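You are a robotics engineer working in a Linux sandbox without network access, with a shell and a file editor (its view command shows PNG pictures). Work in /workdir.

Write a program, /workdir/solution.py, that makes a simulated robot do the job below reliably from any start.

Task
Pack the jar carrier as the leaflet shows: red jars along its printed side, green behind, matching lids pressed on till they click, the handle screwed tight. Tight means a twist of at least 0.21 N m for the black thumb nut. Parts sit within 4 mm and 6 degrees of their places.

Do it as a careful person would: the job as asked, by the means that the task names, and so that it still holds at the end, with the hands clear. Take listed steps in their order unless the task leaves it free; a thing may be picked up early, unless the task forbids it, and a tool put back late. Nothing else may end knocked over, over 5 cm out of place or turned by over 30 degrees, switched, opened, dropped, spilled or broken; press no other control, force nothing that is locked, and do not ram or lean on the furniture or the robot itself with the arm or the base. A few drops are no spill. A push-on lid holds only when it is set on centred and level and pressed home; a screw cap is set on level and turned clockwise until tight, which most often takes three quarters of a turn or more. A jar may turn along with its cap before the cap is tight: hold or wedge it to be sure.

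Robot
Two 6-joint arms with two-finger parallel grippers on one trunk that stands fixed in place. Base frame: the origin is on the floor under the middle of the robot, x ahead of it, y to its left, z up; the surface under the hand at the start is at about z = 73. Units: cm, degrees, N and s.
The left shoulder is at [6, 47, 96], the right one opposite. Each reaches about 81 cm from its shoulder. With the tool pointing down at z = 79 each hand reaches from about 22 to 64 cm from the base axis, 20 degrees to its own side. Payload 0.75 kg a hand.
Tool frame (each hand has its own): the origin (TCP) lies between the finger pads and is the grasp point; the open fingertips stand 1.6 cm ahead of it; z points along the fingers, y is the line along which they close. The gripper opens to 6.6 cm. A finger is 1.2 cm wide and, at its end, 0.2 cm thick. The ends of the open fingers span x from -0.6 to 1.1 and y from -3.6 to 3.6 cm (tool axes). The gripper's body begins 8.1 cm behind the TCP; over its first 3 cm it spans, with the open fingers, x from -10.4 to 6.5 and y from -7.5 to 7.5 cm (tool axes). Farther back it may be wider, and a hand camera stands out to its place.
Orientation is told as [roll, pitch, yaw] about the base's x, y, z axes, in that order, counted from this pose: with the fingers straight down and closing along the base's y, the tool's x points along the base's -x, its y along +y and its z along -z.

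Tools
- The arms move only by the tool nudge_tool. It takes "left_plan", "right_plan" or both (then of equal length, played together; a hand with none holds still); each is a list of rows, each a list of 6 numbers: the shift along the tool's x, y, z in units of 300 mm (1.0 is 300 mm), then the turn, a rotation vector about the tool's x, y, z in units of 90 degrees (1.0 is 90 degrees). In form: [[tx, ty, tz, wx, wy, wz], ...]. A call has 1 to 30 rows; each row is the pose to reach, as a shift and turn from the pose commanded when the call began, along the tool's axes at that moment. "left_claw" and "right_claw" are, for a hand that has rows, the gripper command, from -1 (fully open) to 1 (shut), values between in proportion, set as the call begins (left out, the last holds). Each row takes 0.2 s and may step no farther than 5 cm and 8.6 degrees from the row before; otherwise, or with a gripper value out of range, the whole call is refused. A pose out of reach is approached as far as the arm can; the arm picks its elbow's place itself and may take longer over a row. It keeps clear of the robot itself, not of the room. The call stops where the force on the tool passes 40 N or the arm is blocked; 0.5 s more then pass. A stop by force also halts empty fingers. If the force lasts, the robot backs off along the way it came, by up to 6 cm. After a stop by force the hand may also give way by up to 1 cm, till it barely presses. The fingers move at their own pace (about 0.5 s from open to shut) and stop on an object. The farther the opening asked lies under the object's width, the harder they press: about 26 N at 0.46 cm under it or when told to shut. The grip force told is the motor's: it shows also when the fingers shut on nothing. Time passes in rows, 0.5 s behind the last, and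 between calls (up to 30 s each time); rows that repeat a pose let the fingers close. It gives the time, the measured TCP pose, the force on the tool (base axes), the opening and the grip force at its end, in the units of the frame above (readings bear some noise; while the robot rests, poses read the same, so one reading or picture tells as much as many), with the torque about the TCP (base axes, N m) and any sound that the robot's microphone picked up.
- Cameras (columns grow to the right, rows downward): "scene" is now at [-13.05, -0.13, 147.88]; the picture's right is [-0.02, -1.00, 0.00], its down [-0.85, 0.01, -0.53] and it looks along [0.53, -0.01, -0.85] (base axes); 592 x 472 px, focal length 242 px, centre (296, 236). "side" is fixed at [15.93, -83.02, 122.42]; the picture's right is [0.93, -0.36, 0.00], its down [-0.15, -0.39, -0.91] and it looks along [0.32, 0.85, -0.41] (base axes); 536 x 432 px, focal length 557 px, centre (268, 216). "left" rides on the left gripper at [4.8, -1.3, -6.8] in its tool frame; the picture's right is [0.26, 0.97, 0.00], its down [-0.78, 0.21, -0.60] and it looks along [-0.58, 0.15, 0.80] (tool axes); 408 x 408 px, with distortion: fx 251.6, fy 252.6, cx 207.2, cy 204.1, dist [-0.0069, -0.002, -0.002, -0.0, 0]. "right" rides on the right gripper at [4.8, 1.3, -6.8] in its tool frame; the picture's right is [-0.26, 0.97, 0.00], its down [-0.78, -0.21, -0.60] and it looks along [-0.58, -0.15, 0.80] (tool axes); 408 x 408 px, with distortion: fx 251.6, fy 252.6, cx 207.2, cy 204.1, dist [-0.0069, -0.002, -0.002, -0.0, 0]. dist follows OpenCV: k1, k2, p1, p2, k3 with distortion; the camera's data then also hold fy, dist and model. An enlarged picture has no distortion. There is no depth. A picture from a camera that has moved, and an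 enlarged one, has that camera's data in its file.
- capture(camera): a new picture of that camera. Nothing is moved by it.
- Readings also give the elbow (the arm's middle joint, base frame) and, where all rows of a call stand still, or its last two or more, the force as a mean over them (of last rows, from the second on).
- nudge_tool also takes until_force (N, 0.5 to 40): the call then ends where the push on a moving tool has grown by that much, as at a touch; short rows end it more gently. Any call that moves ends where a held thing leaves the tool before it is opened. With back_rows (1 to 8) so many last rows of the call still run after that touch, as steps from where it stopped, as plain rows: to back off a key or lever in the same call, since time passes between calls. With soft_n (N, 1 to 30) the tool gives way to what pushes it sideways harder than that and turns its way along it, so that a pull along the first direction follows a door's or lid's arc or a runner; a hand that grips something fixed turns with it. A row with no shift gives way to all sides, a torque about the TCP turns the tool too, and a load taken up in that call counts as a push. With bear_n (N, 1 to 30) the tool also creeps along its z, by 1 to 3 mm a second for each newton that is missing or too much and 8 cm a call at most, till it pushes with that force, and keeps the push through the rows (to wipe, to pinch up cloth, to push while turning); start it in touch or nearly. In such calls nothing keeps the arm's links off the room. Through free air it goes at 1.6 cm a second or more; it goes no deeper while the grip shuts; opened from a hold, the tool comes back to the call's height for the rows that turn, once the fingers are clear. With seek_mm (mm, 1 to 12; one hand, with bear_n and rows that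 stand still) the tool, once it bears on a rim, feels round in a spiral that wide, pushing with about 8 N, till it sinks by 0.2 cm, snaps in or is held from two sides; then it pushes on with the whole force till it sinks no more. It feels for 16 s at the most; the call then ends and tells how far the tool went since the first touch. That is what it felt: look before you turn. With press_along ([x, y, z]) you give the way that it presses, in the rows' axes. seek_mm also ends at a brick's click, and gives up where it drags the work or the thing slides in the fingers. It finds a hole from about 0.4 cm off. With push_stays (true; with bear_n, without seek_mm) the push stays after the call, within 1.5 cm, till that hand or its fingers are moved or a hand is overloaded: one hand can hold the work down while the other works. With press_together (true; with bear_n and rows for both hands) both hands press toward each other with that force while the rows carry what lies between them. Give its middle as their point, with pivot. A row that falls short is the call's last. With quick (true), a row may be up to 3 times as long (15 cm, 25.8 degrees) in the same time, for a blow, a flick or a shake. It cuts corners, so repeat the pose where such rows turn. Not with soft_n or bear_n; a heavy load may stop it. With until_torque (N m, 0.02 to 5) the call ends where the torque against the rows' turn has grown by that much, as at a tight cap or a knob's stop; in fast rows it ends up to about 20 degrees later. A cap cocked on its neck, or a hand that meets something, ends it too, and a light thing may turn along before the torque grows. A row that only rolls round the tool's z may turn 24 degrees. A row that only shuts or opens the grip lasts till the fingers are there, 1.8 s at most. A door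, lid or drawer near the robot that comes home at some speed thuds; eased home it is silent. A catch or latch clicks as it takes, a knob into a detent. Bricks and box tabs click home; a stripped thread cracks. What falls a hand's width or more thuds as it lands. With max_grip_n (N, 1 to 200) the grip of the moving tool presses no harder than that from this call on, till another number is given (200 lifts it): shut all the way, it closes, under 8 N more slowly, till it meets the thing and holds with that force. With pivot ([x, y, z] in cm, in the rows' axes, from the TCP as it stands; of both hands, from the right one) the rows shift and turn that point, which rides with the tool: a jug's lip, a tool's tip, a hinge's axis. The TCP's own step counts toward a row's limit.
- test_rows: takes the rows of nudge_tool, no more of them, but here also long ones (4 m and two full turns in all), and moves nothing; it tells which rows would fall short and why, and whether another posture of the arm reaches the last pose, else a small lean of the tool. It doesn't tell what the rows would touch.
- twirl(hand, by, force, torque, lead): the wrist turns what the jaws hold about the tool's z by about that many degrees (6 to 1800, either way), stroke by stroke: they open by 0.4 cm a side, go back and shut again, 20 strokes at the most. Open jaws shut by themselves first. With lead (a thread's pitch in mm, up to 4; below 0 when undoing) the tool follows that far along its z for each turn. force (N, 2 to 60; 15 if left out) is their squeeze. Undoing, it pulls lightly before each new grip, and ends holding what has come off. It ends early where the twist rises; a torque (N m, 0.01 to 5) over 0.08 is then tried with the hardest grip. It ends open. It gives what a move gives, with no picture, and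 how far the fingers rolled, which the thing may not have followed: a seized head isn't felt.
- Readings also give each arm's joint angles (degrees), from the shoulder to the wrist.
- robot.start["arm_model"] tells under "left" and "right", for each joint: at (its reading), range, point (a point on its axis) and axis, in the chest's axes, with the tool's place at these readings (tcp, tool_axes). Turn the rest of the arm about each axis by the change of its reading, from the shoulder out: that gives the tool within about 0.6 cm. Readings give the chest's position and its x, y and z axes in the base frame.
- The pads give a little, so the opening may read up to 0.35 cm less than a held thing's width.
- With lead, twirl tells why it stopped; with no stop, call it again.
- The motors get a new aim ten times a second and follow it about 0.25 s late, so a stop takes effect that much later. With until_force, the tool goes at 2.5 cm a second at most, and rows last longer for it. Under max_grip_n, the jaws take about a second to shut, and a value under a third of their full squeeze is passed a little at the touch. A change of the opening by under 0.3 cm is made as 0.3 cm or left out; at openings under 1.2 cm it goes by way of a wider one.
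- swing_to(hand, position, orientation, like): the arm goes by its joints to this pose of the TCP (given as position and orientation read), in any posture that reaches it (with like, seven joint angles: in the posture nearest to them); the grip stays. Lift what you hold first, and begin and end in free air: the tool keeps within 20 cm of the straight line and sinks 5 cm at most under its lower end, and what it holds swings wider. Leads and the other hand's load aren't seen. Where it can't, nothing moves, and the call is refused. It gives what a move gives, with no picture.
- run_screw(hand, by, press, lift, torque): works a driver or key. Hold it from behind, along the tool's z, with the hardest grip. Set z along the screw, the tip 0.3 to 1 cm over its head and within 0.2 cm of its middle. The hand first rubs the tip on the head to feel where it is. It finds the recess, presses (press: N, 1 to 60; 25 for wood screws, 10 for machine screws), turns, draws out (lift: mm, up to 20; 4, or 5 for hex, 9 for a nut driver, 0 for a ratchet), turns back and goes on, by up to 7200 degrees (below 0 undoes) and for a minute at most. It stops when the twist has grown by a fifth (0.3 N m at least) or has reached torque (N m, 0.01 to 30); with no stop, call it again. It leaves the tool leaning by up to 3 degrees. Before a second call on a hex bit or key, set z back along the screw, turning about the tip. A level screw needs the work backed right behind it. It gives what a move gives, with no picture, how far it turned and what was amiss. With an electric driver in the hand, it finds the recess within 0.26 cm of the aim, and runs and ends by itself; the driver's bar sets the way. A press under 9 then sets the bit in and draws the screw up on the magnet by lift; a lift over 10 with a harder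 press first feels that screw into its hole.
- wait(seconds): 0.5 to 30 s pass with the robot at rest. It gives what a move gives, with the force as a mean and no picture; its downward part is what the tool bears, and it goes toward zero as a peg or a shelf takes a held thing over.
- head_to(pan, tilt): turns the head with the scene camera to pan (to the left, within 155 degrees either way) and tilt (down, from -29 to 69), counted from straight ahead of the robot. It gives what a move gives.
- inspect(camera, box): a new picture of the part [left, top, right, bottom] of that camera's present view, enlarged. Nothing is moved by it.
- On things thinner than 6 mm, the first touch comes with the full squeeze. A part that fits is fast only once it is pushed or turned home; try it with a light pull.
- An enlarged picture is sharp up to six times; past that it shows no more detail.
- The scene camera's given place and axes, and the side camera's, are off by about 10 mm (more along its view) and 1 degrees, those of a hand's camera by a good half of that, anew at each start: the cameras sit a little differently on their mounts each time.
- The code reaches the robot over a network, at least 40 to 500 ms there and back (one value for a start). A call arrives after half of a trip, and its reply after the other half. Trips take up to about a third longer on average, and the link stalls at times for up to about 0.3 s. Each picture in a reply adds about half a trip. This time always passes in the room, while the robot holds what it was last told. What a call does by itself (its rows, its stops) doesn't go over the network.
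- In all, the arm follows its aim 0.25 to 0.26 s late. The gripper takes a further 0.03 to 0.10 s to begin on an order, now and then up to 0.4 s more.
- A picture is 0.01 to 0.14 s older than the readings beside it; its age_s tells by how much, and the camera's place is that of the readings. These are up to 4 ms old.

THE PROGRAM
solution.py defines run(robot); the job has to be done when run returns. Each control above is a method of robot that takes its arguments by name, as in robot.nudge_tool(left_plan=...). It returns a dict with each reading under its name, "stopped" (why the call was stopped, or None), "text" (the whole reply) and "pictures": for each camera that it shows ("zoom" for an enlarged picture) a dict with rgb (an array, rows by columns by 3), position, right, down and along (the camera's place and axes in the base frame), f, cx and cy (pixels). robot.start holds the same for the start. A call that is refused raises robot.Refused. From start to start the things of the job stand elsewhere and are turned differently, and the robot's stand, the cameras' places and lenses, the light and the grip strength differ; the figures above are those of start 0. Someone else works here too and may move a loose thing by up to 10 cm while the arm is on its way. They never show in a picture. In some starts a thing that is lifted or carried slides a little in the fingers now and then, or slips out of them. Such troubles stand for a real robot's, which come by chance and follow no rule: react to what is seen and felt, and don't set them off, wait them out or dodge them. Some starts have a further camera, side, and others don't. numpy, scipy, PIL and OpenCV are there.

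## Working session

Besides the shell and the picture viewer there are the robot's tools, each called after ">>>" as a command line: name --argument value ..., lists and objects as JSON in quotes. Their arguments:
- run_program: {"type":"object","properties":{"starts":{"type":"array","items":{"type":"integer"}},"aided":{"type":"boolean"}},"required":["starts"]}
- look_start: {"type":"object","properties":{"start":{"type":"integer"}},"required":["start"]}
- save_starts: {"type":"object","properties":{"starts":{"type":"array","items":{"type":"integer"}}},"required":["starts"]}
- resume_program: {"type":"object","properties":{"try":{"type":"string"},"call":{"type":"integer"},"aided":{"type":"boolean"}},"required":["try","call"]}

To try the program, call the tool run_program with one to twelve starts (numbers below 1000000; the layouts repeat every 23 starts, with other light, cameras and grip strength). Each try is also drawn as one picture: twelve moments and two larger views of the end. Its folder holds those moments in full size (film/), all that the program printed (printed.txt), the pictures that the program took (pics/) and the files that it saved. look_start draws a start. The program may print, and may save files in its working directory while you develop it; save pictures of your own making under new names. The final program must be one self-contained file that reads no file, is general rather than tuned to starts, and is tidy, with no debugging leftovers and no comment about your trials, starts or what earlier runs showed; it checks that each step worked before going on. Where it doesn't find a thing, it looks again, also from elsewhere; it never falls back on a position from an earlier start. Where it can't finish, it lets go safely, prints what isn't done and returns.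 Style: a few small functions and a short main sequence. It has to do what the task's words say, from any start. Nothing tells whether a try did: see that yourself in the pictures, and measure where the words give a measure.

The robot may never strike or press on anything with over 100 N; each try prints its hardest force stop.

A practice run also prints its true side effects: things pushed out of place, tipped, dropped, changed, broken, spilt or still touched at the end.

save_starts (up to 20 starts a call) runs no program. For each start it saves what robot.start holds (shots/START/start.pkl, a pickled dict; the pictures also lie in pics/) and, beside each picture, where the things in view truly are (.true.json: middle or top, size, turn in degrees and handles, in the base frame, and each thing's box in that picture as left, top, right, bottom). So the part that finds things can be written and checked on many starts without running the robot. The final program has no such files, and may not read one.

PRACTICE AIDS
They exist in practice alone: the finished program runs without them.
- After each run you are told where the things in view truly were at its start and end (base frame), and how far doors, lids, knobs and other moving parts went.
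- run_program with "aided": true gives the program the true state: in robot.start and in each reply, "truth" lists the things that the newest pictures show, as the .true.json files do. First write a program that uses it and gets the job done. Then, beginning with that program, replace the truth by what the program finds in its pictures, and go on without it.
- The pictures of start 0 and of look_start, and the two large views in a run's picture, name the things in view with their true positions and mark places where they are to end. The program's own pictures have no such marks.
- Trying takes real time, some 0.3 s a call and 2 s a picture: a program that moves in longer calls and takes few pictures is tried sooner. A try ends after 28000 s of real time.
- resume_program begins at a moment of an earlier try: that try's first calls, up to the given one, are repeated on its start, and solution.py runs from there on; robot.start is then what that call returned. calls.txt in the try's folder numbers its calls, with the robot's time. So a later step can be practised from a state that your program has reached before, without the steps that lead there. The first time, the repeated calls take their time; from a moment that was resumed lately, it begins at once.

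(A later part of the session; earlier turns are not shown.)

>>> run_program --starts '[0]' --aided true

```text
start 0: the program ran to its end; ended at 3 s after 11 calls; force stops 0; side effects: none; picture: runs/002_start0/film.png
truly, at the start (base frame, cm): jar carrier middle [54.0, -1.0, 80.5], turned -90.0 degrees; long divider middle [46.9, -26.4, 75.4], turned -88.0 degrees; short divider middle [39.9, -26.6, 75.4], turned -88.0 degrees; short divider middle [43.4, -26.5, 75.4], turned -88.0 degrees; smooth paste jar middle [39.7, 14.7, 76.4], turned 81.0 degrees; smooth paste jar middle [49.1, 17.3, 76.4], turned -91.0 degrees; smooth paste jar middle [61.2, 15.3, 76.4], turned -95.0 degrees; crunchy paste jar middle [41.9, 25.0, 76.4], turned -94.0 degrees; crunchy paste jar middle [51.5, 25.4, 76.4], turned -117.0 degrees; crunchy paste jar middle [61.7, 23.0, 76.4], turned 5.0 degrees; carrier handle middle [55.6, 31.7, 73.8], turned -1.0 degrees; red jar lid middle [53.4, -17.6, 73.7], turned -77.0 degrees; red jar lid middle [40.8, -14.7, 73.7], turned -100.0 degrees; red jar lid middle [53.7, -35.2, 73.7], turned -87.0 degrees; green jar lid middle [61.6, -17.0, 73.7], turned -95.0 degrees; green jar lid middle [54.3, -27.2, 73.7], turned -90.0 degrees
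truly, at the end (base frame, cm): jar carrier middle [54.0, -1.0, 80.5], turned -90.0 degrees; long divider middle [46.9, -26.4, 75.4], turned -88.0 degrees; short divider middle [39.9, -26.6, 75.4], turned -88.0 degrees; short divider middle [43.4, -26.5, 75.4], turned -88.0 degrees; smooth paste jar middle [39.7, 14.7, 76.4], turned 81.0 degrees; smooth paste jar middle [49.1, 17.3, 76.4], turned -91.0 degrees; smooth paste jar middle [61.2, 15.3, 76.4], turned -95.0 degrees; crunchy paste jar middle [41.9, 25.0, 76.4], turned -94.0 degrees; crunchy paste jar middle [51.5, 25.4, 76.4], turned -117.0 degrees; crunchy paste jar middle [61.7, 23.0, 76.4], turned 5.0 degrees; carrier handle middle [55.6, 31.7, 73.8], turned -1.0 degrees; red jar lid middle [53.4, -17.6, 73.7], turned -77.0 degrees; red jar lid middle [40.8, -14.7, 73.7], turned -100.0 degrees; red jar lid middle [53.7, -35.2, 73.7], turned -87.0 degrees; green jar lid middle [61.6, -17.0, 73.7], turned -95.0 degrees; green jar lid middle [54.3, -27.2, 73.7], turned -90.0 degrees
0.5, 3.6], 'yaw': -88.0, 'tilt': 0, 'foot_top_z': [73.6, 77.2]}, {'name': 'smooth paste jar', 'centre': [39.7, 14.7, 76.4], 'size': [5.0, 5.0, 6.8], 'yaw': 81.0, 'tilt': 0, 'foot_top_z': [73.0, 79.8]}, {'name': 'smooth paste jar', 'centre': [49.1, 17.3, 76.4], 'size': [5.0, 5.0, 6.8], 'yaw': -91.0, 'tilt': 0, 'foot_top_z': [73.0, 79.8]}, {'name': 'smooth paste jar', 'centre': [61.2, 15.3, 76.4], 'size': [5.0, 5.0, 6.8], 'yaw': -95.0, 'tilt': 0, 'foot_top_z': [73.0, 79.8]}, {'name': 'crunchy paste jar', 'centre': [41.9, 25.0, 76.4], 'size': [5.0, 5.0, 6.8], 'yaw': -94.0, 'tilt': 0, 'foot_top_z': [73.0, 79.8]}, {'name': 'crunchy paste jar', 'centre': [51.5, 25.4, 76.4], 'size': [5.0, 5.0, 6.8], 'yaw': -117.0, 'tilt': 0, 'foot_top_z':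 [73.0, 79.8]}, {'name': 'crunchy paste jar', 'centre': [61.7, 23.0, 76.4], 'size': [5.0, 5.0, 6.8], 'yaw': 5.0, 'tilt': 0, 'foot_top_z': [73.0, 79.8]}, {'name': 'carrier handle', 'centre': [55.6, 31.7, 73.8], 'size': [24.0, 2.2, 1.6], 'yaw': -1.0, 'tilt': 0, 'foot_top_z': [73.0, 74.6]}, {'name': 'red jar lid', 'centre': [53.4, -17.6, 73.7], 'size': [5.2, 5.2, 1.5], 'yaw': -77.0, 'tilt': 0, 'foot_top_z': [73.0, 74.5]}, {'name': 'red jar lid', 'centre': [40.8, -14.7, 73.7], 'size': [5.2, 5.2, 1.5], 'yaw': -100.0, 'tilt': 0, 'foot_top_z': [73.0, 74.5]}, {'name': 'red jar lid', 'centre': [53.7, -35.2, 73.7], 'size': [5.2, 5.2, 1.5], 'yaw': -87.0, 'tilt': 0, 'foot_top_z': [73.0, 74.5]}, {'name': 'green jar lid', 'centre': [61.6, -17.0, 73.7], 'size': [5.2, 5.2, 1.5], 'yaw': -95.0, 'tilt': 0, 'foot_top_z': [73.0, 74.5]}, {'name': 'green jar lid', 'centre': [54.3, -27.2, 73.7], 'size': [5.2, 5.2, 1.5], 'yaw': -90.0, 'tilt': 0, 'foot_top_z': [73.0, 74.5]}]
time: 3.5
left_position: [31.68, 30.29, 109.1]
left_orientation: [0.5, 0.7, -0.1]
left_contact_force: [2.3, -1.2, 1.3]
left_mean force: [2.04, -1.8, 1.22]
left_wrist_torque: [0.03, -0.05, 0.04]
left_gripper_width: 6.6
left_grasp_force: 0.0
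left_joint angles: [33.1, -9.3, 0.0, 94.5, 0.0, 95.7, 32.9]
left_elbow: [6.9, 46.41, 126.6]
right_position: [37.52, -33.09, 104.08]
right_orientation: [-0.4, 1.0, 0.2]
right_contact_force: [2.3, 2.1, 0.4]
right_mean force: [2.89, 1.42, 0.71]
right_wrist_torque: [0.0, -0.01, -0.06]
right_gripper_width: 6.6
right_grasp_force: 0.1
right_joint angles: [23.8, -1.9, 0.0, 96.0, 0.0, 87.1, 23.5]
right_elbow: [10.5, -44.98, 126.21]
chest position: [0.01, 0.01, 96.0]
chest axes: [[1.0, 0.0, 0.0], [0.0, 1.0, 0.0], [0.0, 0.0, 1.0]]
head pan, tilt: [-0.9, 58.2]
```

```bash
cd /workdir; ls -la runs/002_start0 runs/002_start0/*/; cat runs/002_start0/calls.txt; cut -c1-600 runs/002_start0/printed.txt | head -70
```

```text
runs/002_start0:
total 780
drwxr-xr-x 4 agent agent   4096 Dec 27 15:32 .
drwxr-xr-x 3 agent agent   4096 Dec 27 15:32 ..
-rw-r--r-- 1 agent agent    178 Jan  1  1970 calls.txt
drwxr-xr-x 2 agent agent   4096 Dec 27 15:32 film
-rw-r--r-- 1 agent agent 764845 Jan  1  1970 film.png
drwxr-xr-x 2 agent agent   4096 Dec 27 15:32 pics
-rw-r--r-- 1 agent agent   7456 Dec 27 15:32 printed.txt
-rw-r--r-- 1 agent agent   1322 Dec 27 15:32 solution.py

runs/002_start0/film/:
total 2696
drwxr-xr-x 2 agent agent   4096 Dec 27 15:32 .
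drwxr-xr-x 4 agent agent   4096 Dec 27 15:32 ..
-rw-r--r-- 1 agent agent 222811 Jan  1  1970 00_0s.png
-rw-r--r-- 1 agent agent 222811 Jan  1  1970 01_0s.png
-rw-r--r-- 1 agent agent 222811 Jan  1  1970 02_0s.png
-rw-r--r-- 1 agent agent 222811 Jan  1  1970 03_0s.png
-rw-r--r-- 1 agent agent 222811 Jan  1  1970 04_0s.png
-rw-r--r-- 1 agent agent 222811 Jan  1  1970 05_0s.png
-rw-r--r-- 1 agent agent 230351 Jan  1  1970 06_3s.png
-rw-r--r-- 1 agent agent 230351 Jan  1  1970 07_3s.png
-rw-r--r-- 1 agent agent 230351 Jan  1  1970 08_3s.png
-rw-r--r-- 1 agent agent 230351 Jan  1  1970 09_3s.png
-rw-r--r-- 1 agent agent 230351 Jan  1  1970 10_3s.png
-rw-r--r-- 1 agent agent 230351 Jan  1  1970 11_3s.png

runs/002_start0/pics/:
total 4280
drwxr-xr-x 2 agent agent   4096 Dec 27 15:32 .
drwxr-xr-x 4 agent agent   4096 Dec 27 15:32 ..
-rw-r--r-- 1 agent agent    271 Jan  1  1970 000_left.json
-rw-r--r-- 1 agent agent 281586 Jan  1  1970 000_left.png
-rw-r--r-- 1 agent agent    275 Jan  1  1970 000_right.json
-rw-r--r-- 1 agent agent 225348 Jan  1  1970 000_right.png
-rw-r--r-- 1 agent agent    197 Jan  1  1970 000_scene.json
-rw-r--r-- 1 agent agent 409313 Jan  1  1970 000_scene.png
-rw-r--r-- 1 agent agent    197 Jan  1  1970 000_side.json
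-rw-r--r-- 1 agent agent 350958 Jan  1  1970 000_side.png
-rw-r--r-- 1 agent agent    195 Jan  1  1970 001_zoom.json
-rw-r--r-- 1 agent agent 353532 Jan  1  1970 001_zoom.png
-rw-r--r-- 1 agent agent    198 Jan  1  1970 002_zoom.json
-rw-r--r-- 1 agent agent 337124 Jan  1  1970 002_zoom.png
-rw-r--r-- 1 agent agent    199 Jan  1  1970 003_zoom.json
-rw-r--r-- 1 agent agent 285356 Jan  1  1970 003_zoom.png
-rw-r--r-- 1 agent agent    199 Jan  1  1970 004_zoom.json
-rw-r--r-- 1 agent agent 253515 Jan  1  1970 004_zoom.png
-rw-r--r-- 1 agent agent    199 Jan  1  1970 006_zoom.json
-rw-r--r-- 1 agent agent 426391 Jan  1  1970 006_zoom.png
-rw-r--r-- 1 agent agent    197 Jan  1  1970 007_zoom.json
-rw-r--r-- 1 agent agent 408796 Jan  1  1970 007_zoom.png
-rw-r--r-- 1 agent agent    199 Jan  1  1970 008_zoom.json
-rw-r--r-- 1 agent agent 401880 Jan  1  1970 008_zoom.png
-rw-r--r-- 1 agent agent    272 Jan  1  1970 009_left.json
-rw-r--r-- 1 agent agent 275074 Jan  1  1970 009_left.png
-rw-r--r-- 1 agent agent    196 Jan  1  1970 010_zoom.json
-rw-r--r-- 1 agent agent 283325 Jan  1  1970 010_zoom.png
1 0.1 s inspect
2 0.2 s inspect
3 0.3 s inspect
4 0.4 s inspect
5 1.8 s nudge_tool
6 1.9 s inspect
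7 2.0 s inspect
8 2.1 s inspect
9 2.2 s capture
10 2.3 s inspect
11 3.5 s wait
['Refused', 'start']
[{'name': 'jar carrier', 'centre': [54.0, -1.0, 80.5], 'size': [22.9, 14.3, 15.0], 'yaw': -90.0, 'tilt': 0, 'foot_top_z': [73.0, 88.0]}, {'name': 'long divider', 'centre': [46.9, -26.4, 75.4], 'size': [19.1, 0.5, 3.6], 'yaw': -88.0, 'tilt': 0, 'foot_top_z': [73.6, 77.2]}, {'name': 'short divider', 'centre': [39.9, -26.6, 75.4], 'size': [12.5, 0.5, 3.6], 'yaw': -88.0, 'tilt': 0, 'foot_top_z': [73.6, 77.2]}, {'name': 'short divider', 'centre': [43.4, -26.5, 75.4], 'size': [12.5, 0.5, 3.6], 'yaw': -88.0, 'tilt': 0, 'foot_top_z': [73.6, 77.2]}, {'name': 'smooth paste jar', 'centre': [39.7, 14.7, 7
1.66 times; it has an f, cx and cy of its own
{'position': array([ 15.93, -83.02, 122.42]), 'right': array([ 0.9342, -0.3569,  0.    ]), 'down': array([-0.1479, -0.3871, -0.9101]), 'along': array([ 0.3248,  0.8502, -0.4144]), 'f': 925.2, 'cx': 90.7, 'cy': 259.2, 'age_s': 0.06} (432, 536, 3)
time: 1.8
left_position: [31.72, 30.26, 109.11]
left_orientation: [0.5, 0.6, 0.0]
left_contact_force: [1.2, -1.6, 1.5]
left_wrist_torque: [-0.04, 0.0, 0.06]
left_gripper_width: 6.6
left_grasp_force: 0.0
left_joint angles: [33.1, -9.3, 0.0, 94.5, 0.0, 95.6, 33.0]
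left_elbow: [6.9, 46.41, 126.6]
right_position: [37.65, -33.02, 104.1]
right_orientation: [-0.4, 0.9, 0.1]
right_contact_force: [3.1, 1.4, 0.2]
right_wrist_torque: [-0.01, -0.05, -0.03]
right_gripper_width: 6.6
right_grasp_force: 0.1
right_joint angles: [23.8, -1.7, 0.0, 95.7, 0.0, 87.1, 23.7]
right_elbow: [10.58, -45.01, 126.2]
left joints allow a turn about the tool's z of: [200.0, -140.0]
right joints allow a turn about the tool's z of: [150.0, -190.0]
chest position: [0.01, 0.01, 96.0]
chest axes: [[1.0, 0.0, 0.0], [0.0, 1.0, 0.0], [0.0, 0.0, 1.0]]
head pan, tilt: [-0.9, 58.2]
dict_keys(['stopped', 'text', 'time', 'left_position', 'left_orientation', 'left_contact_force', 'left_wrist_torque', 'left_gripper_width', 'left_grasp_force', 'left_joint angles', 'left_elbow', 'right_position', 'right_orientation', 'right_contact_force', 'right_wrist_torque', 'right_gripper_width', 'right_grasp_force', 'right_joint angles', 'right_elbow', "left joints allow a turn about the tool's z of", "right joints allow a turn about the tool's z of", 'chest position', 'chest axes', 'head pan, tilt', 'truth', 'pictures']) dict_keys([])
{'position': array([-1.3050e+01, -1.3000e-01,  1.4788e+02]), 'right': array([-0.0161, -0.9999,  0.    ]), 'down': array([-0.8502,  0.0137, -0.5263]), 'along': array([ 0.5263, -0.0085, -0.8503]), 'f': 1102.2, 'cx': 255.0, 'cy': 718.7, 'age_s': 0.041} (472, 592, 3)
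taken
dict_keys(['stopped', 'text', 'taken', 'truth', 'pictures'])
{'position': array([ 26.94,  29.02, 115.84]), 'right': array([-0.2539,  0.9672,  0.0104]), 'down': array([0.7827, 0.1992, 0.5896]), 'along': array([ 0.5681,  0.1579, -0.8076]), 'f': 247.7, 'cx': 207.1, 'cy': 202.6, 'age_s': 0.038} (408, 408, 3)
[{'name': 'jar carrier', 'centre': [54.0, -1.0, 80.5], 'size': [22.9, 14.3, 15.0], 'yaw': -90.0, 'tilt': 0, 'foot_top_z': [73.0, 88.0]}, {'name': 'long divider', 'centre': [46.9, -26.4, 75.4], 'size': [19.1, 0.5, 3.6], 'yaw': -88.0, 'tilt': 0, 'foot_top_z': [73.6, 77.2]}, {'name': 'short divider', 'centre': [39.9, -26.6, 75.4], 'size': [12.5, 0.5, 3.6], 'yaw': -88.0, 'tilt': 0, 'foot_top_z': [73.6, 77.2]}, {'name': 'short divider', 'centre': [43.4, -26.5, 75.4], 'size': [12.5, 0.5, 3.6], 'yaw': -88.0, 'tilt': 0, 'foot_top_z': [73.6, 77.2]}, {'name': 'smooth paste jar', 'centre': [39.7, 14.7, 7
time: 3.5
left_position: [31.68, 30.29, 109.1]
left_orientation: [0.5, 0.7, -0.1]
left_contact_force: [2.3, -1.2, 1.3]
left_mean force: [2.04, -1.8, 1.22]
left_wrist_torque: [0.03, -0.05, 0.04]
left_gripper_width: 6.6
left_grasp_force: 0.0
left_joint angles: [33.1, -9.3, 0.0, 94.5, 0.0, 95.7, 32.9]
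left_elbow: [6.9, 46.41, 126.6]
right_position: [37.52, -33.09, 104.08]
right_orientation: [-0.4, 1.0, 0.2]
right_contact_force: [2.3, 2.1, 0.4]
right_mean force: [2.89, 1.42, 0.71]
right_wrist_torque: [0.0, -0.01, -0.06]
right_gripper_width: 6.6
right_grasp_force: 0.1
right_joint angles: [23.8, -1.9, 0.0, 96.0, 0.0, 87.1, 23.5]
right_elbow: [10.5, -44.98, 126.21]
chest position: [0.01, 0.01, 96.0]
chest axes: [[1.0, 0.0, 0.0], [0.0, 1.0, 0.0], [0.0, 0.0, 1.0]]
head pan, tilt: [-0.9, 58.2]
```

View /workdir/runs/002_start0/film.png

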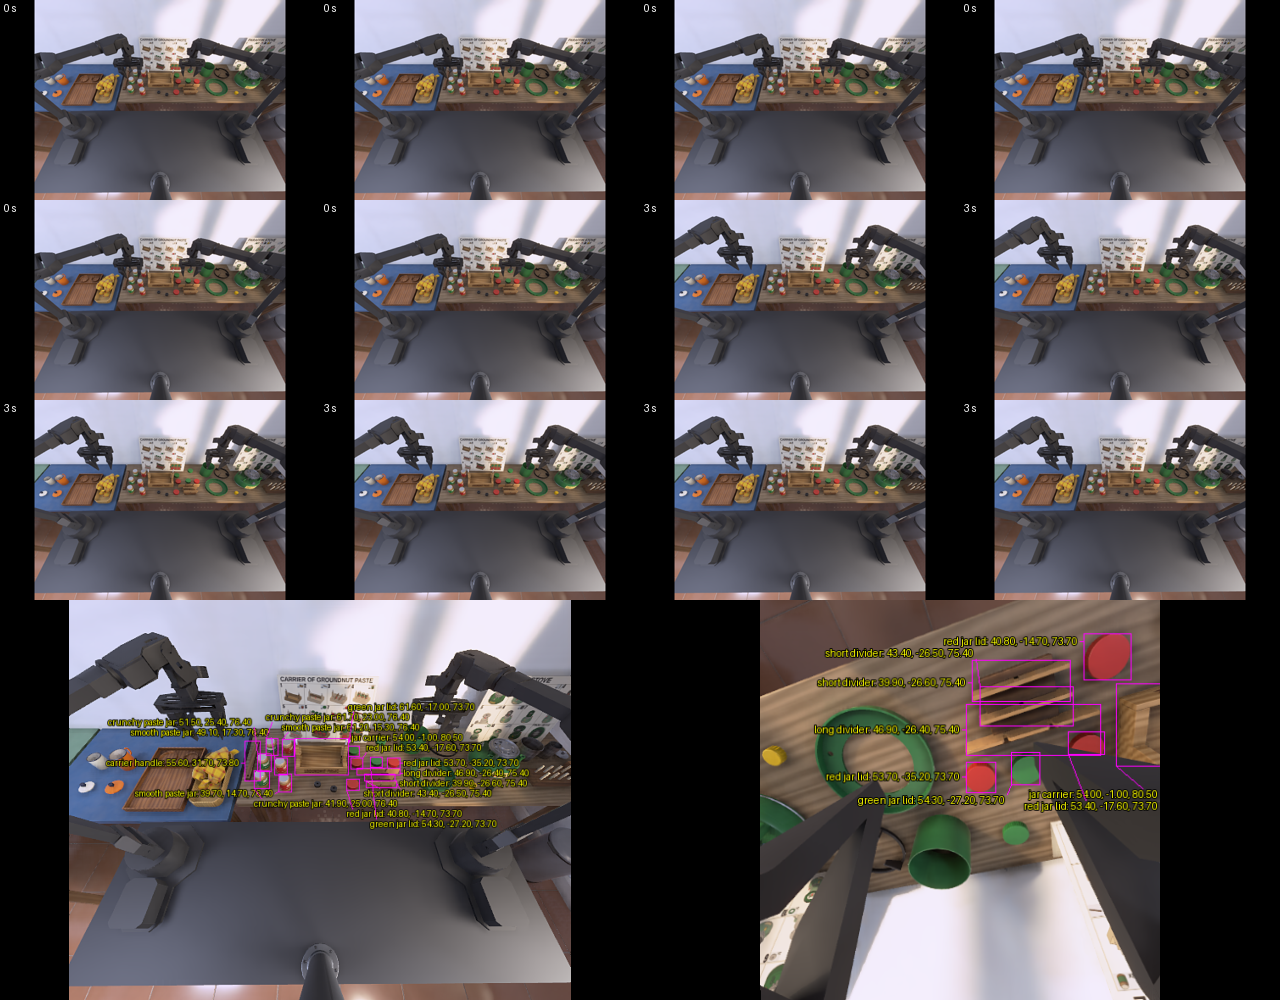

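```bash
cd /workdir; cat > dev/mont.py <<'EOF'
import sys
from PIL import Image, ImageDraw
def mont(files, out, cols=3, scale=1.0):
    ims=[Image.open(f).convert('RGB') for f in files]
    ims=[i.resize((int(i.width*scale),int(i.height*scale)),Image.LANCZOS) for i in ims]
    w=max(i.width for i in ims); h=max(i.height for i in ims)
    rows=(len(ims)+cols-1)//cols
    W=Image.new('RGB',(w*min(cols,len(ims)),h*rows))
    for j,(im,f) in enumerate(zip(ims,files)):
        ImageDraw.Draw(im).text((2,2),f.split('/')[-1][:-4],fill=(255,255,0))
        W.paste(im,((j%cols)*w,(j//cols)*h))
    W.save(out)
if __name__=='__main__':
    mont(sys.argv[4:],sys.argv[1],int(sys.argv[2]),float(sys.argv[3]))
EOF
python3 dev/mont.py /tmp/a.png 1 2 runs/002_start0/pics/006_zoom.png; python3 dev/mont.py /tmp/b.png 2 1.3 runs/002_start0/pics/00{2,3,4,8}_zoom.png
```

```text
(no output)
```

View /tmp/a.png

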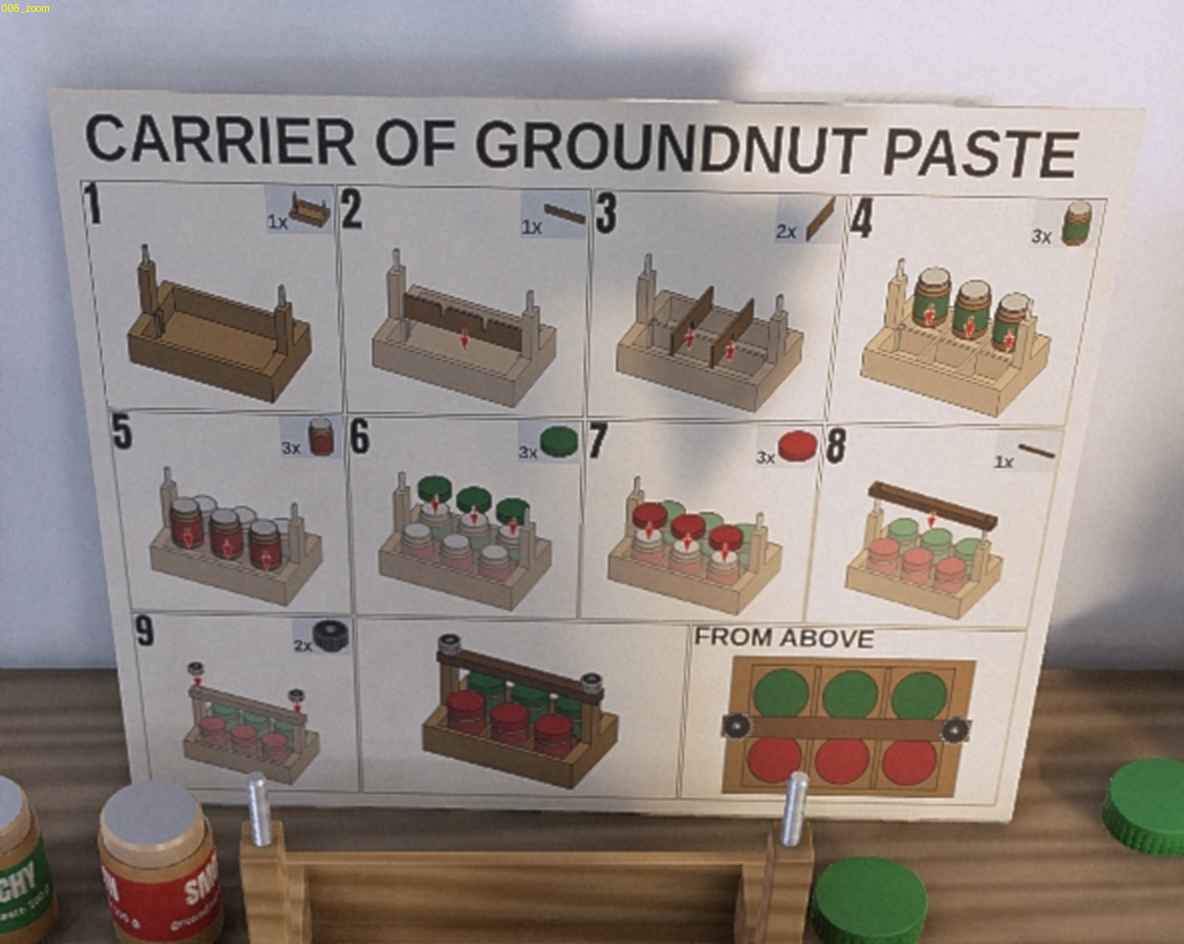

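View /tmp/b.png

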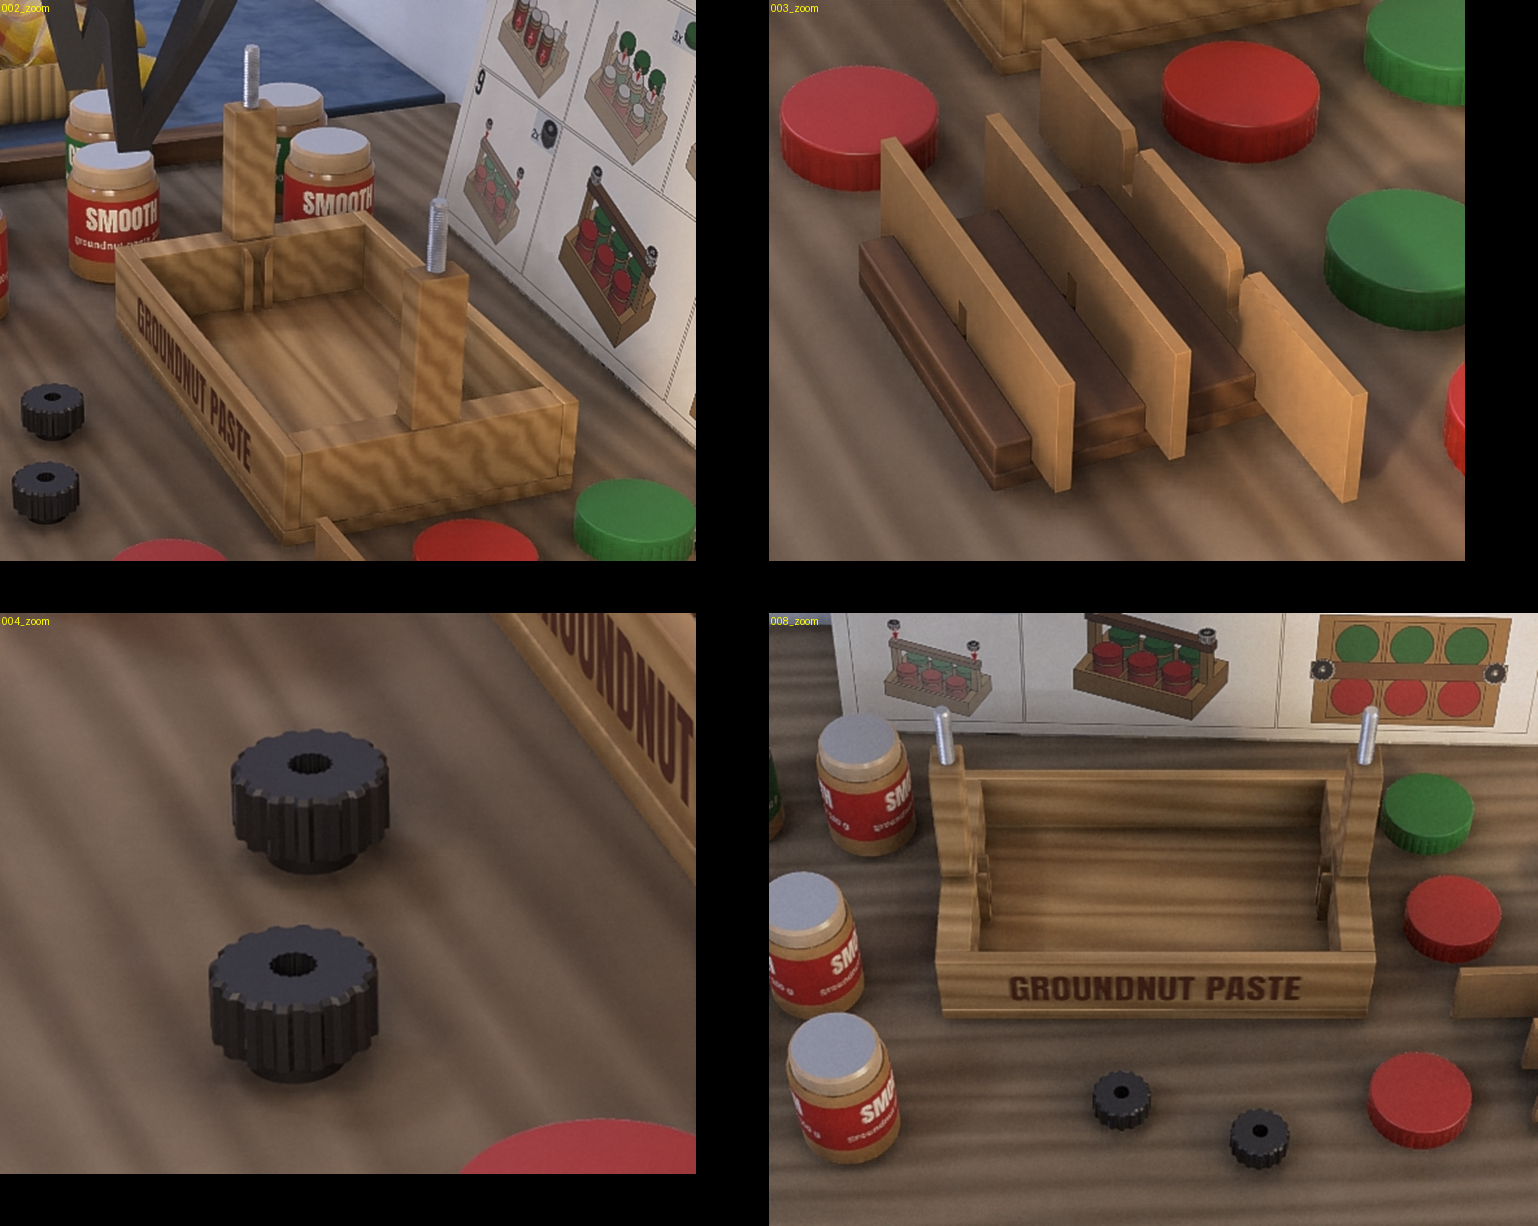

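```bash
cd /workdir; cat > dev/layouts.py <<'EOF'
import pickle, json, glob, numpy as np
from PIL import Image, ImageDraw
W=Image.new('RGB',(5*380,4*230),'white')
for i in range(20):
    d={}
    for f in glob.glob(f'shots/{i}/pics/*.true.json'):
        for t in json.load(open(f))['things']:
            d[(t['name'],tuple(t['centre']))]=t
    s=pickle.load(open(f'shots/{i}/start.pkl','rb'))
    c=[t for t in d.values() if t['name']=='jar carrier'][0]
    ld=[t for t in d.values() if t['name']=='long divider'][0]
    h=[t for t in d.values() if t['name']=='carrier handle'][0]
    sc=s['pictures']['scene']
    print(i,len(d),c['centre'],c['yaw'],c['size'],'| LD',ld['centre'],ld['yaw'],'| H',h['centre'],h['yaw'],list(s['pictures']).__len__(), s['head pan, tilt'], sc['position'], sc['f'], s['pictures']['left']['f'],s['left_position'],s['right_position'])
    D=ImageDraw.Draw(W); ox=(i%5)*380+190; oy=(i//5)*230+230+100
    P=lambda x,y:(ox-y*4,oy-x*4)
    for t in d.values():
        x,y,_=t['centre']; a=np.radians(t['yaw']); L,w,_=t['size']
        col={'sm':'darkred','cr':'darkgreen','re':'red','gr':'green'}.get(t['name'][:2],'black')
        if L<6: D.ellipse([*P(x+L/2,y+L/2),*P(x-L/2,y-L/2)],outline=col,fill=col if 'lid' in t['name'] else None)
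        else:
            u=np.array([np.cos(a),np.sin(a)]);v=np.array([-u[1],u[0]])
            D.polygon([P(*(np.array([x,y])+u*L/2*p+v*w/2*q)) for p,q in[(1,1),(1,-1),(-1,-1),(-1,1)]],outline=col)
    D.text((ox-180,oy-320),str(i),fill='blue')
W.save('/tmp/a.png')
EOF
python3 dev/layouts.py
```

```text
0 16 [54.0, -1.0, 80.5] -90.0 [22.9, 14.3, 15.0] | LD [46.9, -26.4, 75.4] -88.0 | H [55.6, 31.7, 73.8] -1.0 4 [-0.9, 58.2] [-1.3050e+01 -1.3000e-01  1.4788e+02] 242.0 251.6 [31.44, 16.27, 103.1] [37.14, -18.98, 98.27]
1 16 [57.3, 3.9, 80.5] -91.0 [22.9, 14.3, 15.0] | LD [42.0, -23.2, 75.4] -86.0 | H [51.0, 34.9, 73.8] 2.0 4 [5.2, 44.9] [-11.52   0.84 149.85] 276.6 251.6 [31.25, 16.61, 105.04] [32.78, -13.08, 105.6]
2 16 [55.3, -0.1, 80.5] -96.0 [22.9, 14.3, 15.0] | LD [43.5, -28.8, 75.4] -92.0 | H [53.0, 31.5, 73.8] 0.0 4 [1.2, 41.5] [-11.17   0.2  150.4 ] 235.8 251.6 [33.62, 10.93, 103.43] [30.94, -17.14, 108.44]
3 16 [56.4, -6.3, 80.5] -93.0 [22.9, 14.3, 15.0] | LD [43.7, -33.0, 75.4] -85.0 | H [48.0, 25.2, 73.8] 0.0 4 [-17.5, 47.6] [-12.18  -2.69 149.42] 228.5 251.6 [34.2, 8.83, 98.73] [33.55, -24.87, 103.37]
4 16 [49.9, -0.6, 80.5] -84.0 [22.9, 14.3, 15.0] | LD [44.1, -27.9, 75.4] -72.0 | H [50.6, 31.7, 73.8] 0.0 4 [-3.1, 43.7] [-11.39  -0.51 150.05] 275.2 251.6 [27.96, 7.34, 106.82] [32.59, -13.6, 101.96]
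5 16 [59.0, 9.0, 80.5] -90.0 [22.9, 14.3, 15.0] | LD [48.2, -18.2, 75.4] -88.0 | H [58.0, 41.5, 73.8] 0.0 4 [-1.6, 41.3] [-11.15  -0.27 150.45] 239.8 251.6 [35.41, 22.22, 99.67] [26.9, -10.67, 106.87]
6 16 [53.5, -1.7, 80.5] -97.0 [22.9, 14.3, 15.0] | LD [47.1, -30.3, 75.4] -78.0 | H [53.0, 31.5, 73.8] 0.0 4 [-0.3, 40.9] [-1.1120e+01 -5.0000e-02  1.5051e+02] 286.8 251.6 [27.12, 10.13, 107.23] [32.44, -13.91, 103.69]
7 16 [57.1, -2.3, 80.5] -88.0 [22.9, 14.3, 15.0] | LD [45.4, -25.5, 75.4] -64.0 | H [53.0, 31.5, 73.8] 0.0 4 [-8.2, 45.7] [-11.66  -1.3  149.73] 293.1 251.6 [34.35, 8.08, 101.74] [31.26, -16.42, 106.74]
8 16 [52.9, -5.2, 80.5] -92.0 [22.9, 14.3, 15.0] | LD [46.9, -35.2, 75.4] -98.0 | H [58.4, 26.4, 73.8] 2.0 4 [-19.9, 50.8] [-12.63  -2.92 148.94] 223.6 251.6 [34.62, 6.8, 99.69] [37.11, -19.1, 101.19]
9 16 [52.0, 5.2, 80.5] -90.0 [22.9, 14.3, 15.0] | LD [42.6, -22.9, 75.4] -98.0 | H [53.0, 36.5, 73.8] 0.0 4 [9.6, 42.9] [-11.43   1.56 150.17] 240.2 251.6 [30.8, 17.54, 105.44] [27.47, -8.85, 106.7]
10 16 [54.3, -1.5, 80.5] -91.0 [22.9, 14.3, 15.0] | LD [45.0, -28.3, 75.4] -91.0 | H [53.0, 31.5, 73.8] 0.0 4 [3.7, 49.0] [-11.93   0.57 149.22] 275.9 251.6 [33.37, 11.58, 99.39] [31.43, -16.2, 108.29]
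11 16 [57.0, 7.7, 80.5] -93.0 [22.9, 14.3, 15.0] | LD [43.6, -14.9, 75.4] -90.0 | H [52.1, 41.0, 73.8] 3.0 4 [5.8, 59.6] [-13.27   0.75 147.69] 225.7 251.6 [35.79, 21.61, 102.56] [28.05, -6.68, 103.33]
12 16 [51.9, 2.9, 80.5] -88.0 [22.9, 14.3, 15.0] | LD [44.0, -22.9, 75.4] -107.0 | H [54.8, 36.4, 73.8] -1.0 4 [-3.2, 37.3] [ -9.38  -0.63 150.02] 229.2 251.6 [33.28, 11.98, 100.76] [37.71, -17.82, 99.74]
13 16 [52.1, 10.4, 80.5] -91.0 [22.9, 14.3, 15.0] | LD [44.0, -13.9, 75.4] -69.0 | H [53.0, 41.5, 73.8] 0.0 4 [8.8, 53.2] [-12.49   1.28 148.58] 284.1 251.6 [31.18, 16.76, 105.75] [35.21, -68.47, 102.41]
14 16 [57.5, -1.4, 80.5] -95.0 [22.9, 14.3, 15.0] | LD [47.9, -25.2, 75.4] -94.0 | H [54.0, 30.4, 73.8] -2.0 4 [7.5, 56.2] [-12.84   1.03 148.16] 286.4 251.6 [33.6, 11.07, 102.81] [37.62, -18.01, 98.26]
15 16 [56.7, 7.8, 80.5] -89.0 [22.9, 14.3, 15.0] | LD [43.8, -7.5, 75.4] -72.0 | H [55.6, 42.0, 73.8] 1.0 4 [8.6, 46.4] [-11.74   1.36 149.62] 284.8 251.6 [31.93, 15.27, 102.47] [34.97, -68.83, 104.29]
16 16 [50.6, -1.4, 80.5] -82.0 [22.9, 14.3, 15.0] | LD [44.3, -25.0, 75.4] -108.0 | H [53.3, 31.5, 73.8] -2.0 4 [4.5, 41.9] [-11.24   0.74 150.33] 247.4 251.6 [28.12, 6.99, 108.39] [39.1, -22.04, 103.42]
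17 16 [52.9, -1.9, 80.5] -86.0 [22.9, 14.3, 15.0] | LD [48.0, -30.3, 75.4] -89.0 | H [51.8, 31.4, 73.8] 0.0 4 [6.3, 48.6] [-11.93   0.97 149.26] 247.3 251.6 [33.05, 12.46, 103.34] [26.25, -12.25, 108.31]
18 16 [55.6, 0.3, 80.5] -86.0 [22.9, 14.3, 15.0] | LD [44.9, -30.4, 75.4] -107.0 | H [53.0, 31.5, 73.8] 0.0 4 [-8.6, 53.8] [-12.56  -1.23 148.5 ] 237.6 251.6 [32.6, 13.92, 105.9] [35.86, -21.42, 104.94]
19 16 [52.7, -0.4, 80.5] -85.0 [22.9, 14.3, 15.0] | LD [43.5, -27.0, 75.4] -59.0 | H [53.0, 31.5, 73.8] 0.0 4 [0.3, 48.1] [-1.1820e+01  4.0000e-02  1.4935e+02] 243.8 251.6 [39.24, 14.15, 97.55] [34.76, -23.23, 106.69]
```

View /tmp/a.png

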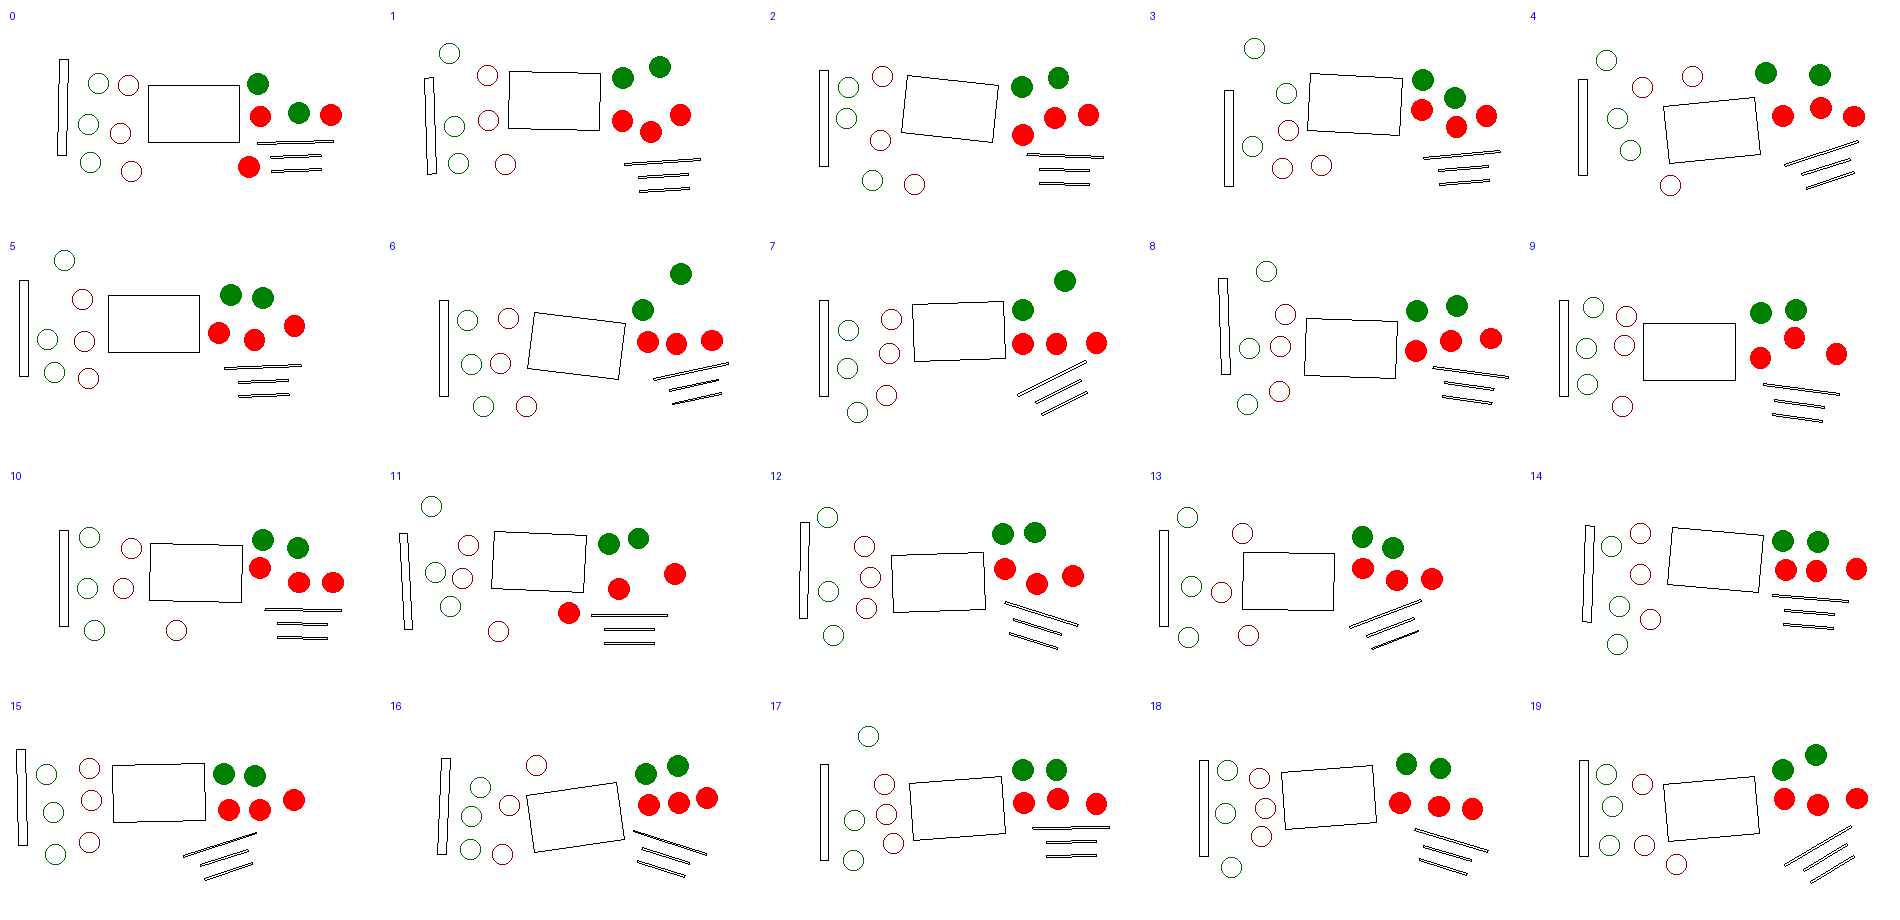

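```bash
cd /workdir; cat > dev/base0.py <<'EOF'
import numpy as np, pickle, time
from scipy.spatial.transform import Rotation as Rot
R0=np.diag([-1.,1,-1])
def ori2R(o): return Rot.from_euler('xyz',o,degrees=True).as_matrix()@R0
def R2ori(R): return Rot.from_matrix(R@R0.T).as_euler('xyz',degrees=True)
class B:
    def __init__(s,robot):
        s.r=robot; s.last=robot.start; s.log=[]
    def pose(s,h): return np.array(s.last[h+'_position']), ori2R(s.last[h+'_orientation'])
    def rows(s,h,p,R,step=4.,ang=7.5):
        p0,Rr=s.pose(h)
        d=Rr.T@(np.array(p)-p0); w=Rot.from_matrix(Rr.T@R).as_rotvec(degrees=True)
        n=max(1,int(np.ceil(max(np.linalg.norm(d)/step,np.linalg.norm(w)/ang))))
        return [list(np.r_[d/30,w/90]*(i+1)/n) for i in range(n)]
    def nudge(s,**k):
        s.last=s.r.nudge_tool(**k); return s.last
    def go(s,h,p,o,n=1,**k):
        for i in range(n):
            rows=s.rows(h,p,ori2R(o))
            s.nudge(**{h+'_plan':rows+[rows[-1]]},**k)
    def pic(s,cam,box=None,tag=''):
        r=s.r.capture(camera=cam) if box is None else s.r.inspect(camera=cam,box=box)
        P=r['pictures'][cam if box is None else 'zoom']
        s.log.append(dict(cam=cam,box=box,tag=tag,pic=P,read={k:v for k,v in s.last.items() if k not in('pictures','text')}))
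        return P
    def save(s): pickle.dump(dict(log=s.log,start={k:v for k,v in s.r.start.items()}),open('log.pkl','wb'))
    def show(s,h,t=''):
        L=s.last; print(t,L['time'],L[h+'_position'],L[h+'_orientation'],L[h+'_contact_force'],L[h+'_joint angles'],L[h+'_gripper_width'],L['stopped'])
EOF
cat dev/base0.py > solution.py; cat >> solution.py <<'EOF'
def run(robot):
    b=B(robot)
    print(robot.test_rows(right_plan=[[0,0,0,0,0,0]])['text'])
    print(robot.test_rows(right_plan=[[-2,0,0,0,0,0]])['text'])
    b.go('left',[35,35,102],[0,0,0])
    b.last=robot.swing_to(hand='right',position=[48,-2,100],orientation=[0,0,0]); print(b.last['text'])
    b.last=robot.wait(seconds=1); b.show('right','wait')
    b.last=robot.wait(seconds=3); b.show('right','wait')
    for ax in range(3):
        for sg in (1,-1):
            for i in range(10):
                row=[0]*6; row[ax]=sg*0.1/30
                b.nudge(right_plan=[row]); b.show('right',f'ax{ax} {sg}')
    # views
    for h,other,park in (('right','left',None),('left','right',[35,-35,102])):
        if park: b.go(other,park,[0,0,0])
        sg=1 if h=='right' else -1
        for p,o in [([48,-1,100],[0,0,0]),([52,-1,93],[0,0,0]),([50,-1,93],[0,0,sg*45]),([54,-1-sg*4,93],[0,0,sg*90]),([54,-1-sg*12,96],[0,0,sg*90]),
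                    ([48,-1+sg*7,94],[0,0,-sg*45]),([54,-1+sg*6,94],[0,0,-sg*90]),([44,-1,94],[0,0,0]),([44,-1,94],[0,-15,0]),([54,-1,98],[0,25,0]),([44,-1-sg*18,96],[0,0,sg*40]),([48,-1,100],[0,0,0])]:
            b.go(h,p,o,2); b.show(h,str((p,o))); b.pic(h)
    b.save()
EOF
```

```text
(no output)
```

>>> run_program --starts '[0]'

```text
start 0: the program crashed; ended at 2 s after 4 calls; force stops 0; side effects: none; picture: runs/003_start0/film.png
truly, at the start (base frame, cm): jar carrier middle [54.0, -1.0, 80.5], turned -90.0 degrees; long divider middle [46.9, -26.4, 75.4], turned -88.0 degrees; short divider middle [39.9, -26.6, 75.4], turned -88.0 degrees; short divider middle [43.4, -26.5, 75.4], turned -88.0 degrees; smooth paste jar middle [39.7, 14.7, 76.4], turned 81.0 degrees; smooth paste jar middle [49.1, 17.3, 76.4], turned -91.0 degrees; smooth paste jar middle [61.2, 15.3, 76.4], turned -95.0 degrees; crunchy paste jar middle [41.9, 25.0, 76.4], turned -94.0 degrees; crunchy paste jar middle [51.5, 25.4, 76.4], turned -117.0 degrees; crunchy paste jar middle [61.7, 23.0, 76.4], turned 5.0 degrees; carrier handle middle [55.6, 31.7, 73.8], turned -1.0 degrees; red jar lid middle [53.4, -17.6, 73.7], turned -77.0 degrees; red jar lid middle [40.8, -14.7, 73.7], turned -100.0 degrees; red jar lid middle [53.7, -35.2, 73.7], turned -87.0 degrees; green jar lid middle [61.6, -17.0, 73.7], turned -95.0 degrees; green jar lid middle [54.3, -27.2, 73.7], turned -90.0 degrees
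truly, at the end (base frame, cm): jar carrier middle [54.0, -1.0, 80.5], turned -90.0 degrees; long divider middle [46.9, -26.4, 75.4], turned -88.0 degrees; short divider middle [39.9, -26.6, 75.4], turned -88.0 degrees; short divider middle [43.4, -26.5, 75.4], turned -88.0 degrees; smooth paste jar middle [39.7, 14.7, 76.4], turned 81.0 degrees; smooth paste jar middle [49.1, 17.3, 76.4], turned -91.0 degrees; smooth paste jar middle [61.2, 15.3, 76.4], turned -95.0 degrees; crunchy paste jar middle [41.9, 25.0, 76.4], turned -94.0 degrees; crunchy paste jar middle [51.5, 25.4, 76.4], turned -117.0 degrees; crunchy paste jar middle [61.7, 23.0, 76.4], turned 5.0 degrees; carrier handle middle [55.6, 31.7, 73.8], turned -1.0 degrees; red jar lid middle [53.4, -17.6, 73.7], turned -77.0 degrees; red jar lid middle [40.8, -14.7, 73.7], turned -100.0 degrees; red jar lid middle [53.7, -35.2, 73.7], turned -87.0 degrees; green jar lid middle [61.6, -17.0, 73.7], turned -95.0 degrees; green jar lid middle [54.3, -27.2, 73.7], turned -90.0 degrees
every row is in reach
right hand would fall short: row 1 (row 1: the arm is stretched; short by 42.8 cm and 0.0 degrees; no clear posture reaches the last pose from here)
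Traceback (most recent call last):
  File "solution.py", line 34, in run
    b.last=robot.swing_to(hand='right',position=[48,-2,100],orientation=[0,0,0]); print(b.last['text'])
           ~~~~~~~~~~~~~~^^^^^^^^^^^^^^^^^^^^^^^^^^^^^^^^^^^^^^^^^^^^^^^^^^^^^^^
Refused: it found no way there; nothing moved
```

```bash
cd /workdir; ls runs; ls runs/003*; cat runs/003*/printed.txt | grep -v '^left_\|^chest'
```

```text
002_start0
003_start0
calls.txt
film
film.png
pics
printed.txt
solution.py
every row is in reach
right hand would fall short: row 1 (row 1: the arm is stretched; short by 42.8 cm and 0.0 degrees; no clear posture reaches the last pose from here)
Traceback (most recent call last):
  File "solution.py", line 34, in run
    b.last=robot.swing_to(hand='right',position=[48,-2,100],orientation=[0,0,0]); print(b.last['text'])
           ~~~~~~~~~~~~~~^^^^^^^^^^^^^^^^^^^^^^^^^^^^^^^^^^^^^^^^^^^^^^^^^^^^^^^
Refused: it found no way there; nothing moved
```

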